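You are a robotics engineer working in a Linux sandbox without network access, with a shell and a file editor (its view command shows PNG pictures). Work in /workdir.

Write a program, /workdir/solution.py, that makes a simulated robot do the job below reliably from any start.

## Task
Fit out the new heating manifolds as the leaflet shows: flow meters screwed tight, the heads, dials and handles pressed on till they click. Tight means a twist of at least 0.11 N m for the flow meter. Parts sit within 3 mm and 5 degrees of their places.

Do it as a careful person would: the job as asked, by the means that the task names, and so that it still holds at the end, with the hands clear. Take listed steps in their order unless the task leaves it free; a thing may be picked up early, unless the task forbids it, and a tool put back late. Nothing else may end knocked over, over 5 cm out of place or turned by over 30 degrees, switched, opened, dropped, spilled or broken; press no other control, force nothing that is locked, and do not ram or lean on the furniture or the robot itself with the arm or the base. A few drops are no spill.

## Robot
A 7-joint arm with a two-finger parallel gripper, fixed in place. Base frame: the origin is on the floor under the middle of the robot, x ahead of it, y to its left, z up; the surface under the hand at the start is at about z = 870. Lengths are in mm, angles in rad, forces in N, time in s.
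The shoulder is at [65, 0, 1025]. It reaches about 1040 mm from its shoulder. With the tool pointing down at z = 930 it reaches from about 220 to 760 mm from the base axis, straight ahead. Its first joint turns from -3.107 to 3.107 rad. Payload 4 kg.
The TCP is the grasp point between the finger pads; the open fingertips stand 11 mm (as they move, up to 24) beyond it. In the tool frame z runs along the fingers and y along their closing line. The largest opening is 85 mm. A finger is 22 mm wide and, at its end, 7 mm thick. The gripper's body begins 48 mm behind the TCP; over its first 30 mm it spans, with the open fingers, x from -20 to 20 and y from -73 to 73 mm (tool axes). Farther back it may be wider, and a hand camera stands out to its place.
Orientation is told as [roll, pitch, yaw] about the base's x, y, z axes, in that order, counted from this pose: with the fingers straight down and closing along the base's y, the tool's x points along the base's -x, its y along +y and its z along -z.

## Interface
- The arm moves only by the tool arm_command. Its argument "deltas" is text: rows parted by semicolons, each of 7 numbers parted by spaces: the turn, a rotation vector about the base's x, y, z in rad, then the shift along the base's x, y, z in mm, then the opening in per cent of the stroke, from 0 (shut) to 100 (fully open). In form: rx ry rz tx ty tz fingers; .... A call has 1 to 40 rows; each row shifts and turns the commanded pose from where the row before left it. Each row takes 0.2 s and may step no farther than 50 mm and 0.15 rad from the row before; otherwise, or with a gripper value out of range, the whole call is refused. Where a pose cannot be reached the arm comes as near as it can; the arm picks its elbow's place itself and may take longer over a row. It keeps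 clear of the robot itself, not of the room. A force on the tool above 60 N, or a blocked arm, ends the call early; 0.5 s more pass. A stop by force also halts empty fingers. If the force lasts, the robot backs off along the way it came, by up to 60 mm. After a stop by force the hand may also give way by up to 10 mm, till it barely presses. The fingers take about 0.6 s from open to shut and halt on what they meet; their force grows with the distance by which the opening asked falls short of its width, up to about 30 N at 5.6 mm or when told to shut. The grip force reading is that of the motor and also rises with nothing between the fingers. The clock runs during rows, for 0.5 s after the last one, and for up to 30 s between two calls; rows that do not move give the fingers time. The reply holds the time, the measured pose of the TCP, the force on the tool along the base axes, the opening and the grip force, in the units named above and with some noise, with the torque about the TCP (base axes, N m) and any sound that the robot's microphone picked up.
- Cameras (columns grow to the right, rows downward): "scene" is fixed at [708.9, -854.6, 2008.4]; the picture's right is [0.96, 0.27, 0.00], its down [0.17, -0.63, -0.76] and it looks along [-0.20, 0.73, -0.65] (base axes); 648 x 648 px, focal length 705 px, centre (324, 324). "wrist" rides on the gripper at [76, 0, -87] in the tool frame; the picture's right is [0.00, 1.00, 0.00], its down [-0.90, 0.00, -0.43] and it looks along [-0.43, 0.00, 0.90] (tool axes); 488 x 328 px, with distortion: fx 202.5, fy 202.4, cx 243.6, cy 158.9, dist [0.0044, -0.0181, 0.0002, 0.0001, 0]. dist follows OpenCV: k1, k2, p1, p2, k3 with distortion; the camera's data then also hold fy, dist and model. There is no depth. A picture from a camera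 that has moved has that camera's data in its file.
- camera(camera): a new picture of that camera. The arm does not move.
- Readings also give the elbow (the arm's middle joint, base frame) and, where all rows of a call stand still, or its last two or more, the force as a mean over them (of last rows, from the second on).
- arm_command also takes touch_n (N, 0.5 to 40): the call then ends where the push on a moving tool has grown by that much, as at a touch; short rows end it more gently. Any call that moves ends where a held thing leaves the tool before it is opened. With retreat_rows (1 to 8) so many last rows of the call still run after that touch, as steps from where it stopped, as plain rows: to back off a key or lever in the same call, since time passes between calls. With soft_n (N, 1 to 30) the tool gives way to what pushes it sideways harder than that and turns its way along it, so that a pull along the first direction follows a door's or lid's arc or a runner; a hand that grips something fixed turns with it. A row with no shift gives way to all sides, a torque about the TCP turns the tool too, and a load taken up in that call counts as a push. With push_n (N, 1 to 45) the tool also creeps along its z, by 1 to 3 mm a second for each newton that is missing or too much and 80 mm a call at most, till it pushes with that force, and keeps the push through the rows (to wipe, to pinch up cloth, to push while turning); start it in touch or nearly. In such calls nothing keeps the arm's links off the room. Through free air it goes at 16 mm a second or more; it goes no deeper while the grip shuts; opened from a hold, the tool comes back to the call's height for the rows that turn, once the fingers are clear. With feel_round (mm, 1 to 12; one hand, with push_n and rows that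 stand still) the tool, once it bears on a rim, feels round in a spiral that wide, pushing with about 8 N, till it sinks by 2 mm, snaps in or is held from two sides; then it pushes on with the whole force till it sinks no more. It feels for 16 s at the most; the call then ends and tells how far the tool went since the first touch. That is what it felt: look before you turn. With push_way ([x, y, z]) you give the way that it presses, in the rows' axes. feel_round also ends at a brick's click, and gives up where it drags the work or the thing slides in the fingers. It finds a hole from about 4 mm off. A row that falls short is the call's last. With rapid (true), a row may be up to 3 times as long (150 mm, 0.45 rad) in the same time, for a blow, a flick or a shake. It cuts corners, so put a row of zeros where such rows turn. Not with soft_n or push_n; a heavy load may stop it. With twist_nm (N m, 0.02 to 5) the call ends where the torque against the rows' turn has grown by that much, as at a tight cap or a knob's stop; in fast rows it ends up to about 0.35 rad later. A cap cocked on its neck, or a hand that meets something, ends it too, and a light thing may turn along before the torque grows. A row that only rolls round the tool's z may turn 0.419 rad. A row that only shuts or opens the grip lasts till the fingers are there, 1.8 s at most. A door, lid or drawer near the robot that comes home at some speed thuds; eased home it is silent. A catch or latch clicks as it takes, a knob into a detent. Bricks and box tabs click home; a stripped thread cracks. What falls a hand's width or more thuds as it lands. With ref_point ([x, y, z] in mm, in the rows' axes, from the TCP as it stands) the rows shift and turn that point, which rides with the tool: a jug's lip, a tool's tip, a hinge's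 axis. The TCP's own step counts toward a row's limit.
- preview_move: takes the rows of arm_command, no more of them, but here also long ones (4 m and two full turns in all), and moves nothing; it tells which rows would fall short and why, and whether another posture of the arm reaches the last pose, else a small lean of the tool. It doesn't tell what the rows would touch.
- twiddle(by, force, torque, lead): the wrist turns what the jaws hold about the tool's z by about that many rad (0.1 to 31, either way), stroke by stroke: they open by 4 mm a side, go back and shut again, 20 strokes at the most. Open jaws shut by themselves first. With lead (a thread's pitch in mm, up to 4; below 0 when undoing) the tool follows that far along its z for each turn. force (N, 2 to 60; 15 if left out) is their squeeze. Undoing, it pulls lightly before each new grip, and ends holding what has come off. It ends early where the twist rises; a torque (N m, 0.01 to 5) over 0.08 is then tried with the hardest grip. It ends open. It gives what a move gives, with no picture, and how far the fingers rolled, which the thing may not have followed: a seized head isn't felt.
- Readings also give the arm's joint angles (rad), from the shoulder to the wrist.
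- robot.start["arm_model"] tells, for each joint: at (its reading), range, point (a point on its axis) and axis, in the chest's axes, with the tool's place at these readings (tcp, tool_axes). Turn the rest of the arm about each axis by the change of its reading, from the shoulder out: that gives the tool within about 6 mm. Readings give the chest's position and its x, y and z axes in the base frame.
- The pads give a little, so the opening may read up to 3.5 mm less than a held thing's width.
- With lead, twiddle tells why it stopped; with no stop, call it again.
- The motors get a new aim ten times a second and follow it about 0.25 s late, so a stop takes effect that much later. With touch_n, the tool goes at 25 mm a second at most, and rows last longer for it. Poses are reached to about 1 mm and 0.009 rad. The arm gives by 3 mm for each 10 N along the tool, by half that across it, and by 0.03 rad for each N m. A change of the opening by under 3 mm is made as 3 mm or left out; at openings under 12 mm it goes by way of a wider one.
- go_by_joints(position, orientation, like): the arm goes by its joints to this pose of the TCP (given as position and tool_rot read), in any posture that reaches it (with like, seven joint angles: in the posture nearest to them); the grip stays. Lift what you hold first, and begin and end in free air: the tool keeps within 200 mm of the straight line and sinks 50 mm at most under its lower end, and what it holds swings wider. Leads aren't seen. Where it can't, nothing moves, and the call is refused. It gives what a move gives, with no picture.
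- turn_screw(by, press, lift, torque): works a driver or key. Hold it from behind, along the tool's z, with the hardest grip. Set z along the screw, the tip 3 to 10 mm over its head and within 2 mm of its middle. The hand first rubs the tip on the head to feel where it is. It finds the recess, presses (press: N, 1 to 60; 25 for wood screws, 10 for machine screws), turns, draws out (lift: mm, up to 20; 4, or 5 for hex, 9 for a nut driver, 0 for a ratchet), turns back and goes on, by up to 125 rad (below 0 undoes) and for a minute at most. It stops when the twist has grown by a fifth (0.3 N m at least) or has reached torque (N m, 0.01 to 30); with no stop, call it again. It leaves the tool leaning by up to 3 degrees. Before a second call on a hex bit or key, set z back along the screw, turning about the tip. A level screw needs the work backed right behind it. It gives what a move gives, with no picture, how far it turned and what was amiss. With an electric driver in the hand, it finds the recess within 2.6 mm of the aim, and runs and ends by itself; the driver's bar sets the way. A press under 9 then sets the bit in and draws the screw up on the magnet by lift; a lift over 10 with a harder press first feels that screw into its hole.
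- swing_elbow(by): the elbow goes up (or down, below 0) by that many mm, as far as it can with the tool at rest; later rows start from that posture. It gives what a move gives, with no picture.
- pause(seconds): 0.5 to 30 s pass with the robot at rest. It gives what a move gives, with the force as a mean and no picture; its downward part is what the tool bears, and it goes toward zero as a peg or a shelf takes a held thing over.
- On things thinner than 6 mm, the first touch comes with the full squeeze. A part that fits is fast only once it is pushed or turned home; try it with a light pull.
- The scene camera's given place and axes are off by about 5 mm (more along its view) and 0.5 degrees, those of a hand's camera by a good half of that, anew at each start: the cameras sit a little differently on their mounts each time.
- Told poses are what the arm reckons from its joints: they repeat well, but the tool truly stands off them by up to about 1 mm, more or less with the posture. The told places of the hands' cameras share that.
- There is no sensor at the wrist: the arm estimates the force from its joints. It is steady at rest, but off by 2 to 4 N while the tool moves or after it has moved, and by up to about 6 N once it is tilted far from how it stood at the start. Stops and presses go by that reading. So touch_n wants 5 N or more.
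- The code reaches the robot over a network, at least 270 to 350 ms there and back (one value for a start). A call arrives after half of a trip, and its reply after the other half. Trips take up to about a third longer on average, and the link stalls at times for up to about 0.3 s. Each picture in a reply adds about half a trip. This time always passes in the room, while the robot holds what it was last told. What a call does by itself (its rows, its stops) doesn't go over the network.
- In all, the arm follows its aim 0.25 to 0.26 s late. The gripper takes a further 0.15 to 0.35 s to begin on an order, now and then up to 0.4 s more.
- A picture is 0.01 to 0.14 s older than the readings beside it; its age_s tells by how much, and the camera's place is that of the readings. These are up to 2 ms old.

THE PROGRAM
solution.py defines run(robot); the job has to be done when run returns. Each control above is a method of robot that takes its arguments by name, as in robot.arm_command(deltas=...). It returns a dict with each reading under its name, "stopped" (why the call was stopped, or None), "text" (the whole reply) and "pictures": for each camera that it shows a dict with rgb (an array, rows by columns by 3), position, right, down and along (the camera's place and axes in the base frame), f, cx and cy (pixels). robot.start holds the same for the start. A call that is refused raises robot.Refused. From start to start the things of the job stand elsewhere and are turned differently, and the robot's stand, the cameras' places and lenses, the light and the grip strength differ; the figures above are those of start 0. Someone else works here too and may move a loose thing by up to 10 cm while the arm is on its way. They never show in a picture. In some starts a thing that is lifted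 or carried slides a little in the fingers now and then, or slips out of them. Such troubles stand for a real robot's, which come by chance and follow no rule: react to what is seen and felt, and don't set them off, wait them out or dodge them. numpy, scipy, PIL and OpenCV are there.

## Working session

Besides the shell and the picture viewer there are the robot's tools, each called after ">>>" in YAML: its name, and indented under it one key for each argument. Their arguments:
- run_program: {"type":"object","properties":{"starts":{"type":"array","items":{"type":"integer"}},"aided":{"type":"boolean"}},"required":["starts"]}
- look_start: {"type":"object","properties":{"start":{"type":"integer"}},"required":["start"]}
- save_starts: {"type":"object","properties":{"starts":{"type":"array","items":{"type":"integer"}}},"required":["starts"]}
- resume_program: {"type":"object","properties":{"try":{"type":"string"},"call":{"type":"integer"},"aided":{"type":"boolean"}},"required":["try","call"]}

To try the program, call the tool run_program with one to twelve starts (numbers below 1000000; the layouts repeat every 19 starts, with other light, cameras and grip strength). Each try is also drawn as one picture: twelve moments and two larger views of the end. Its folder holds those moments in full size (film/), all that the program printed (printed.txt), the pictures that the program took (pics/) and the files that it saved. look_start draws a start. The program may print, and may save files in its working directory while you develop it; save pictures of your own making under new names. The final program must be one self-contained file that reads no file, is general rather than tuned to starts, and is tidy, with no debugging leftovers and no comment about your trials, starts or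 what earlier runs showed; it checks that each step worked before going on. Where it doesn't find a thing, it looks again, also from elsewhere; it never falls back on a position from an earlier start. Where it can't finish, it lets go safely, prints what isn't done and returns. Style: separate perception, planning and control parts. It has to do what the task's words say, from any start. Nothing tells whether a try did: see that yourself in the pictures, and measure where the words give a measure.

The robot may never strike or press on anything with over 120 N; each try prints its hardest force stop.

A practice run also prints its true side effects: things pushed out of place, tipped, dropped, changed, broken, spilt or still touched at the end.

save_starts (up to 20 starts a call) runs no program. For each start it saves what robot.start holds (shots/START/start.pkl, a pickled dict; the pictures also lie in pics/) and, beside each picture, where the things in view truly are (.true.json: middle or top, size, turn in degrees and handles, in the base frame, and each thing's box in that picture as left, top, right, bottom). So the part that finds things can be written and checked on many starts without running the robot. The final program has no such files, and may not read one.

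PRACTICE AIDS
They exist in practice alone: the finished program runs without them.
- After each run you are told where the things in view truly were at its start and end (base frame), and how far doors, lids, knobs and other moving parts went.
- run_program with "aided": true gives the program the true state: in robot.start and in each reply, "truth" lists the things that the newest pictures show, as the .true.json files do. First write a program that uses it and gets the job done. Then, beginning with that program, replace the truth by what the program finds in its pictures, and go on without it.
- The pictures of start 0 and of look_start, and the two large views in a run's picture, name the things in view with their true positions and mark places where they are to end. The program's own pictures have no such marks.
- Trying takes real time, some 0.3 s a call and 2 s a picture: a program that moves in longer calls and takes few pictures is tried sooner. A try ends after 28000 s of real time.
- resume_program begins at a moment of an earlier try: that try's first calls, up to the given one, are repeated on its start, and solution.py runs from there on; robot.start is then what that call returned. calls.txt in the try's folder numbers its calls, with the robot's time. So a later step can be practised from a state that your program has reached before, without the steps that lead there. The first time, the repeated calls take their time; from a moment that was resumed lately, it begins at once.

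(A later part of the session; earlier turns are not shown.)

```bash
cd /workdir; wc -l dev/src/*.py; ls runs | tail -12
```

```text
   304 dev/src/a_geometry.py
   305 dev/src/b_models.py
   180 dev/src/c_view.py
   313 dev/src/d_site.py
   468 dev/src/e_parts.py
   281 dev/src/g_motion.py
   499 dev/src/h_grasp.py
   185 dev/src/j_arm.py
   542 dev/src/k_skills.py
  3077 total
025_start140
025_start141
025_start142
025_start81
026_start1
026_start10
026_start2
026_start3
026_start6
026_start7
026_start8
026_start9
```

```bash
cd /workdir/dev; cat src/k_skills.py
```

```text
# =============================================================================
# Control: looking round, taking, setting down and fastening
# =============================================================================

class Lookout:
    """Moves the hand's camera about and keeps the site up to date."""

    # Target in the manifolds' frame, distance, the camera's side, and the picture's upward way.
    MANIFOLD_VIEWS = [((0, -170, 60), 190, Z, -Y), ((0, -110, 60), 200, Z + 0.6 * X, Y),
                      ((0, 20, 50), 190, Z, X), ((0, 210, 20), 210, Z + 0.5 * X, -Y),
                      ((0, 230, 20), 220, Z, Y)]
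    SEAT_VIEWS = [((0, y, 90), 190, Z + 0.7 * side * X, -side * X)
                  for y, side in ((30, -1), (-150, -1), (-150, 1), (30, 1))]

    def __init__(self, pilot, site):
        self.pilot, self.arm, self.site = pilot, pilot.arm, site
        self.sweeps = 0

    def views_of(self, frame_pose, outlooks):
        axes = frame_pose[:3, :3]
        views = [self.pilot.view(apply(frame_pose, target), distance, axes @ side, axes @ upward)
                 for target, distance, side, upward in outlooks]
        return [view for view in views if view]

    def find_manifolds(self):
        """Finds the manifolds from afar and makes sure of them from above. Returns that picture."""
        site, shoulder = self.site, self.pilot.kinematics.shoulder
        for _ in range(2):
            for _, guess in spot_manifold([self.arm.look_from_afar()]):
                if guess[:3, 0] @ (guess[:3, 3] - shoulder) > 0:
                    site.place(guess)
                    views = self.views_of(guess, [((0, -100, 40), 300, Z, X)])
                    if views and self.settle(views, manifold_landmarks(), guess, 60)[0] > 7:
                        return views
        raise Trouble('the manifolds were not found')

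    @staticmethod
    def settle(views, landmarks, guess, span):
        yaws = yaw_of(guess) + np.arange(-8, 9) * 0.025
        return search_layers(views, landmarks, guess[:2, 3], span, yaws, 2)[0]

    def measure_fixtures(self):
        """Finds the manifolds and the block, and how the camera sits. Returns the pictures."""
        site, views = self.site, self.find_manifolds()
        site.place(self.settle(views, manifold_landmarks(), site.manifold, 60)[1])
        for aside in (0, 25, -25):
            views += self.views_of(site.manifold @ pose((aside, aside, 0)), self.MANIFOLD_VIEWS)
            manifold = self.settle(views, manifold_landmarks(), site.manifold, 20)[1]
            block = self.settle(views, block_landmarks(), manifold @ pose((0, 165, 0)), 110)[1]
            places, correction, counts = calibrate(views, [manifold, block], [MANIFOLD_RINGS, BLOCK_RINGS])
            if min(counts) >= 8:
                site.place(places[0])
                site.block, self.arm.correction = places[1], correction
                return views
        raise Trouble('the manifolds and the block could not be measured')

    def set_up(self):
        """Measures the manifolds, the block and the bench, and finds the parts."""
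        site, views = self.site, self.measure_fixtures()
        for view in views:
            view.layers.clear()
        views += self.sweep()
        site.bench = find_bench(views, site.manifold)
        site.knobs, site.clutter = find_knobs(views, site.bench), find_clutter(views, site)
        review(views, site)
        site.bare = find_bare(views, site)
        for kind in STOCK:
            if kind in site.missing():
                self.search(kind)

    def sweep(self):
        """Pictures along the bench, in turn over its front and its back; anew from other places."""
        self.sweeps += 1
        ends = 550 + 50 * (self.sweeps // 2 % 3)
        return self.views_of(self.site.bench, [
            (((40, 280)[(i + self.sweeps) % 2], y, 0), 280, Z, Y * np.sign(y))
            for i, y in enumerate(np.linspace(ends, -ends, 10))])

    def search(self, kind):
        """Looks for a missing part into the nooks of the manifolds, and then all along the bench."""
        aside = Z + 0.25 * heading(2.4 * self.sweeps)
        nooks = [((0, y, 30), 210, aside, X) for y in (-240, -140, -40, 70)]
        review(self.views_of(self.site.manifold, nooks), self.site)
        if kind in self.site.missing():
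            review(self.sweep(), self.site)

    def look_round(self, point, kind):
        """Looks for a part that has gone astray near a point, from one side after another."""
        spot, views = point * (1, 1, 0) + Z * (self.site.floor(point) + 20), []
        for distance, lean in ((220, 0 * X), (260, 0.4 * Y), (260, -0.4 * Y), (300, -0.3 * X)):
            view = self.pilot.view(spot, distance, Z + self.site.manifold[:3, :3] @ lean)
            if view:
                views.append(view)
                review(views, self.site)
            if kind not in self.site.missing():
                return

    def inspect(self, part):
        """Looks closely at a part, from more sides if it is not plain to see. Returns the pictures."""
        known, side, views, in_nook = replace(part), Z, [], self.site.from_plate(part) < 5
        for _ in range(3 if in_nook and part.setbacks else 2):
            view = self.pilot.view(known.middle, 165, side, blockers=self.site.scenery([part]))
            if view is None:
                break
            views.append(view)
            review(views, self.site, part)
            if part in self.site.parts and part.near(known) and not (part.setbacks or part.doubtful or in_nook):
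                break
            side = Z + 0.6 * unit(np.cross(Z, view.eye - known.middle + X))
            if in_nook:
                side = Z + self.site.manifold[:3, :3] @ (-0.1, 0.5 * (-1) ** (len(views) + part.setbacks), 0)
        return views

    def check_seats(self, seats, views):
        """Gives up the seats on which the pictures show no part."""
        for seat in seats:
            covered = any(other.base is seat and other.part for other in self.site.seats)
            if seat.part and not covered and not seated(seat, views, self.site):
                self.site.vacate(seat)

    def check_all_seats(self):
        self.check_seats(self.site.seats, self.views_of(self.site.manifold, self.SEAT_VIEWS))


class Hand:
    """Takes parts, sets them down and fastens them."""

    TOUCH = 7.0
    TIGHT = 0.25        # N m
    PITCH = 1.5

    def __init__(self, pilot, planner, site):
        self.pilot, self.arm, self.planner, self.site = pilot, pilot.arm, planner, site
        self.part = self.grip = None

    def hold(self, part, grip):
        """Notes what is in the fingers, and how."""
        self.part, self.grip = part, grip
        self.arm.holding = part is not None
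        self.pilot.cargo = part and grip.cargo(part.kind)

    @property
    def attitude(self):
        """The pose of the held part."""
        return self.arm.tool @ inverse(self.grip.tool)

    def take(self, part, pick, views):
        """Picks a part up, after a last look from close by."""
        planned = part.pose
        part.tried.append(pick.path[2])
        self.pilot.approach(pick.posture, pick.path, pick.opening)
        view = self.arm.look()
        seen = track(part, views + [view], self.site)
        if seen is None:
            review([view], self.site)
            raise Trouble(f'the {part.kind.name} is not where it was')
        part.pose = seen
        pick = self.planner.adjusted(part, pick, seen @ inverse(planned)) or (pick.grip.rough and pick)
        if not pick or not self.grasp(part, pick):
            raise Trouble(f'the {part.kind.name} could not be lifted')

    def grasp(self, part, pick):
        """Brings the fingers round a part, shuts them and lifts. Tells whether the part has come along."""
        arm, (_, near, tool) = self.arm, pick.path
        arm.glide(near)
        if self.creep(tool, 5, self.TOUCH + 1) < (9 if pick.grip.rough else 4):
            if arm.stopped:
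                arm.shift(unit((near - tool)[:3, 3]) * 1.5)
            arm.set_opening(0)
            if self.planner.has_caught(part, pick.grip, arm.tool, arm.opening) and self.lift(part, pick):
                return True
            arm.set_opening(pick.opening)
        arm.glide(near, step=10)
        return False

    def lift(self, part, pick):
        """Draws the gripped part out of its place. Tells whether it came free."""
        gripped, aim = self.arm.tool, part.pose @ pick.grip.tool
        offset = apply(inverse(aim), gripped[:3, 3]) * (1, 0, 1)
        self.site.parts = [other for other in self.site.parts if other is not part]
        self.hold(part, replace(pick.grip, tool=pick.grip.tool @ pose(offset)))
        if self.creep(shifted(gripped, pick.way_out * self.planner.STANDOFF), 5, 18) < 12:
            part.history.append(part.pose)
            return True
        self.creep(gripped, 5, 18)
        self.site.parts.append(part)
        self.hold(None, None)
        return False

    def shove(self, part, shove):
        """Pushes a part along with the shut fingertips."""
        arm, way = self.arm, unit(shove.shift)
        self.pilot.approach(shove.posture, shove.path, 0)
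        if self.creep(shove.path[2], 4, self.TOUCH) < 3:
            left = self.creep(shifted(arm.tool, shove.shift + self.planner.RUN_UP * way), 4, 10)
            part.pose = shifted(part.pose, way * max(norm(shove.shift) - left, 0))
            arm.shift(-3 * way)
        arm.shift((shove.path[1] - shove.path[2])[:3, 3], step=10)

    def creep(self, tool, step, touch):
        """Goes toward a pose until something pushes back. Returns how much of the way is left."""
        self.arm.glide(tool, step=step, touch_n=touch)
        return norm((tool - self.arm.tool)[:3, 3])

    def check_hold(self):
        """Looks how the part sits in the fingers now. An insert does not stand out against its port."""
        arm, kind = self.arm, self.part.kind
        if self.grip.rough:
            return
        if abs(arm.opening - self.grip.width) > 4.5:
            self.hold(self.part, replace(self.grip, width=arm.opening, fitting=False, rough=True))
            raise Trouble(f'the {kind.name} has twisted in the fingers')
        expected = self.attitude
        seen = expected if kind is INSERT else fit_in_hand(kind, expected, arm.look(), self.site)
        if seen is not expected:
            self.hold(self.part, replace(self.grip, tool=inverse(seen) @ arm.tool))

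    def carry(self, landing, seat):
        """Brings the held part close by where it is to go, which may change on the way."""
        for _ in range(3):
            self.pilot.ferry(landing.posture, landing.path)
            before = self.grip
            self.check_hold()
            if self.planner.still_lands(self.part, self.grip, before, landing):
                return landing
            landing = self.replan(seat)
        raise Trouble(f'the {self.part.kind.name} keeps shifting in the fingers')

    def replan(self, seat):
        part, grip, planner = self.part, self.grip, self.planner
        landing = None if grip.rough else planner.landing(part, grip, planner.rests(part, seat), 25.0)
        landing = landing or planner.landing(part, grip, planner.dumps(part, grip), 60.0)
        if landing is None:
            raise Trouble(f'no place for the {part.kind.name}')
        return landing

    def lower(self, tool):
        """Lowers the tool gently to a pose, or a little beyond. Returns how far short it touched."""
        self.arm.glide(shifted(tool, Z * max(self.short_of(tool), 25)))
        for _ in range(3):
            before = self.short_of(tool)
            self.creep(shifted(tool, -Z * 4), 2.5, self.TOUCH)
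            if self.short_of(tool) < 17 or before - self.short_of(tool) < 2:
                break
        return self.short_of(tool)

    def ease_off(self):
        """Takes the load off the tool after a push."""
        self.arm.shift(Z * 0.35 * max(self.arm.force[2], 0))

    def short_of(self, tool):
        return self.arm.tool[2, 3] - tool[2, 3]

    def feel_in(self, force, reach=4):
        self.arm.hold(5, push_n=force, push_way=[0, 0, -1], feel_round=reach)

    def let_go(self, place):
        """Opens the fingers and draws them off the part, which is left in this pose."""
        arm, part, width = self.arm, self.part, max(self.grip.width, self.arm.opening)
        part.pose = place
        self.site.parts.append(part)
        self.hold(None, None)
        if arm.asked == 0:
            arm.set_opening(width + self.planner.RELEASE)
        arm.shift(self.planner.way_off(part, arm.tool, arm.asked), step=10)

    def set_down(self, landing):
        """Leaves the held part on the bench or in the block."""
        tool = landing.pose @ self.grip.tool
        if self.lower(tool) > 6 and landing.manner == 'hole':
            self.feel_in(10, 6)
        self.let_go(shifted(landing.pose, Z * self.short_of(tool)) if self.short_of(tool) > 6 else landing.pose)

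    def put_aside(self):
        """Gets rid of the held part in a safe way, however it sits in the fingers."""
        arm = self.arm
        for _ in range(3):
            with suppress(Trouble):
                landing = self.replan(None)
                self.pilot.ferry(landing.posture, landing.path)
                self.set_down(landing)
            if not arm.holding:
                return
        self.pilot.rise()
        ways = self.planner.free_spots(self.part)[0] - self.attitude[:3, 3]
        way = min(ways, key=norm, default=-Z * (arm.tool[2, 3] - BENCH_LEVEL))
        self.creep(shifted(arm.tool, way * (1, 1, 0)), 20, 2 * self.TOUCH)
        self.creep(shifted(arm.tool, Z * (way[2] - 40)), 5, self.TOUCH)
        self.let_go(self.attitude)

    def fit(self, landing):
        """Puts the held part on its seat, lets it go and leaves it fast."""
        part = self.part
        start = {INSERT: self.enter, METER: self.screw_in}.get(part.kind, self.press_on)
        for reach in (4, 8):
            tool = landing.pose @ self.grip.tool
            self.arm.sounds = ''
            if start(tool, reach):
                self.let_go(landing.pose)
                if start == self.press_on and not self.arm.clicked:
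                    self.press_home(part)
                return
            self.ease_off()
            self.creep(shifted(self.arm.tool, Z * (35 - self.short_of(tool))), 2.5, 20)
            before = self.grip
            self.check_hold()
            if not self.planner.still_lands(part, self.grip, before, landing):
                break
        raise Miss(f'the {part.kind.name} did not go on')

    def enter(self, tool, reach, force=10):
        """Lowers the part on to its seat, feeling for the way in if need be. Tells if it got in."""
        kind = self.part.kind
        halfway, touch = (kind.proud + kind.rim) / 2, self.lower(tool)
        if touch > halfway:
            self.feel_in(force, reach)
        sunk = min(touch - 0.7 * (kind.rim - kind.proud), kind.proud + kind.slide)
        return self.short_of(tool) <= max(halfway, sunk)

    def press(self, force):
        self.arm.hold(8, push_n=force, push_way=[0, 0, -1])
        self.ease_off()

    def press_on(self, tool, reach):
        """Presses the part on as hard as the grip bears. Tells if it has at least got in."""
        entered = self.enter(tool, reach, 20)
        if not self.arm.clicked:
            self.press(26)
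        return entered or self.arm.clicked

    def press_home(self, part):
        """Presses harder, with the shut fingertips, on a part that has not clicked yet."""
        arm = self.arm
        top = apply(part.pose, Z * (part.kind.length + fingertip(0)))
        tool = pose(top, frame(-Z, arm.tool[:3, 0]))
        arm.glide(shifted(tool, Z * 30))
        arm.set_opening(0)
        self.lower(tool)
        self.press(40)
        arm.shift(Z * 30)
        arm.set_opening(50)
        if not arm.clicked:
            raise Miss(f'the {part.kind.name} did not click')

    def screw_in(self, tool, reach):
        """Screws the meter in till it is tight. One that jams at the start is undone again."""
        arm, seat = self.arm, tool @ inverse(self.grip.tool)
        if not self.enter(tool, reach):
            return False
        arm.holding = False
        if self.twist(seat, 1, self.TIGHT) > 14 and 'twist' in arm.stopped:
            return True
        self.twist(seat, -1, 2 * self.TIGHT)
        if 'come off' not in arm.stopped:
            self.let_go(seat)
            raise Miss('the flow meter went neither in nor out')
        arm.set_opening(0)
        perch = pose(apply(seat, Z * METER.proud), self.attitude[:3, :3])
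        self.hold(self.part, replace(self.grip, tool=inverse(perch) @ arm.tool))
        return False

    def twist(self, seat, way, torque):
        """Turns the meter on a seat in or out till it stops or comes off. Returns the angle turned.

        The fingers creep up the collar, so they are set back on it after every few strokes.
        """
        arm, turned = self.arm, 0.0
        collar = apply(seat, Z * (METER.tips + 1 + fingertip(self.grip.width)))
        for _ in range(6):
            arm.send('twiddle', by=5 * way, force=20, torque=torque, lead=way * self.PITCH)
            turned += abs(arm.reading['fingers rolled'])
            arm.asked = arm.opening
            if 'twist' in arm.stopped or 'come off' in arm.stopped:
                break
            if arm.opening < self.grip.width + 8:
                arm.set_opening(self.grip.width + 12)
            self.creep(pose(collar, frame(-Z, arm.tool[:3, 0])), 3, 10)
        return turned


# =============================================================================
# The job
# =============================================================================

class Job:
    """Takes the steps of the leaflet in their order, and deals with what goes wrong."""

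    TRIES = 18      # picks for one seat
    AWKWARD = 20    # the cost of a pick from which on a part had better be pushed into the open

    def __init__(self, robot):
        self.arm, self.site = Arm(robot), Site()
        kinematics = Kinematics(robot.start)
        router = Router(kinematics, self.site)
        self.planner = Planner(kinematics, self.site, router)
        self.pilot = Pilot(self.arm, router)
        self.lookout = Lookout(self.pilot, self.site)
        self.hand = Hand(self.pilot, self.planner, self.site)
        self.suspects = []      # seats on which a fallen part may lie askew

    def advance(self, part, seat):
        """Takes a part one step nearer to its seat or, with none, to a handier place."""
        views = self.lookout.inspect(part)
        if part not in self.site.parts:
            raise Trouble(f'the {part.kind.name} is not where it was')
        pick = self.planner.pick(part, seat)
        if pick is None or (pick.cost > self.AWKWARD and part.setbacks < 3):
            if not part.setbacks:
                raise Trouble(f'the {part.kind.name} is hard to get at; others go first')
            shove = self.planner.shove(part, pick.cost - 2 if pick else np.inf)
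            if shove:
                part.setbacks += 1
                self.hand.shove(part, shove)
                return
        if pick is None:
            raise Trouble(f'no grip on the {part.kind.name}')
        self.hand.take(part, pick, views)
        if seat and pick.grip.fitting:
            seat.visited = True
        landing = self.hand.carry(pick.landing, seat)
        if landing.manner == 'fit':
            self.hand.fit(landing)
            self.site.fill(seat, part)
            self.lookout.check_seats([seat], [self.arm.look()])
        else:
            self.hand.set_down(landing)

    def trawl(self, part, seat):
        """Takes whatever lies on a seat away to the bench, by feel."""
        if clearance([solid for other in self.site.loose if not other.doubtful for solid in other.solids],
                     seat.top + 5 * Z) < 3:
            return
        self.site.parts = [other for other in self.site.parts
                           if not other.doubtful or other.fitted or norm(other.middle - seat.top) > 50]
        pick = self.planner.blind_pick(part)
        if pick:
            self.pilot.approach(pick.posture, pick.path, pick.opening)
            if self.hand.grasp(part, pick):
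                self.suspects.clear()
                self.hand.set_down(self.hand.carry(pick.landing, None))

    def attempt(self, step, part, seat=None):
        try:
            step(part, seat)
        except Trouble as trouble:
            part.setbacks += 1
            if isinstance(trouble, Miss):
                self.suspects.append(seat)
            self.recover(part)

    def recover(self, part):
        """Frees the hand after a step went wrong, and finds out where the part has got to."""
        if self.arm.holding:
            with suppress(Trouble):
                self.hand.put_aside()
        fallen = self.hand.part is not None
        spot = self.arm.tool[:3, 3] if fallen else part.middle
        self.hand.hold(None, None)
        with suppress(Trouble):
            self.pilot.rise()
            if part.kind in self.site.missing():
                self.arm.set_opening(STROKE)
                self.arm.send('pause', seconds=2)
                self.lookout.look_round(spot, part.kind)
        if fallen and part.kind in self.site.missing():
            self.suspects += self.site.seats_round(spot, 75)

    def clear_seats(self, kind):
        while self.suspects:
            seat = self.suspects.pop(0)
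            if seat.vacant:
                self.attempt(self.trawl, Part(kind, pose(seat.top)), seat)

    def hemmed_in(self, part):
        """Whether a part will be hard to get at once the manifolds are partly fitted."""
        return part.kind is not INSERT and self.site.from_plate(part) < (50 if part.tilt > 0.3 else 10)

    def make_room(self):
        for _ in range(self.TRIES):
            parts = [part for part in self.site.loose if self.hemmed_in(part) and part.setbacks < 6]
            if parts:
                self.attempt(self.advance, min(parts, key=lambda part: part.setbacks))

    @staticmethod
    def bother(part):
        return part.setbacks / 2 + 2 * (part.tilt > 0.3) + 3 * part.doubtful - part.merit

    def fill(self, seat):
        searches = 0
        for _ in range(self.TRIES):
            self.clear_seats(seat.kind)
            parts = [part for part in self.site.loose if part.kind is seat.kind
                     and (not part.doubtful or part.setbacks <= 2 * searches or searches == 3)]
            if not seat.vacant or (not parts and searches == 3):
                return
            if parts:
                self.attempt(self.advance, min(parts, key=self.bother), seat)
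            else:
                searches += 1
                self.lookout.search(seat.kind)
                if searches == 2 and seat.kind in self.site.missing():
                    self.suspects += self.site.seats_round(seat.top, np.inf)

    def work(self):
        self.lookout.set_up()
        self.make_room()
        for _ in range(2):
            for seat in self.site.seats:
                self.fill(seat)
            self.lookout.check_all_seats()
            if not self.undone():
                return

    def undone(self):
        seats = self.site.seats or seats_on(np.eye(4))
        return [seat.kind.name for seat in seats if seat.part is None]

    def stand_back(self):
        """Leaves the hand empty, open and well clear of the work."""
        if self.arm.holding:
            with suppress(Trouble):
                self.hand.put_aside()
        self.hand.hold(None, None)
        if self.site.bench is not None:
            with suppress(Trouble):
                self.pilot.rise()
                self.arm.shift(Z * 40, touch_n=15)
                self.arm.set_opening(STROKE)


def run(robot):
    job = Job(robot)
    try:
        job.work()
    except Trouble as trouble:
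        print(f'Stopped: {trouble}.')
    finally:
        job.stand_back()
        undone = job.undone()
        print('Not fitted: ' + ', '.join(undone) + '.' if undone else 'All parts are fitted.')
```

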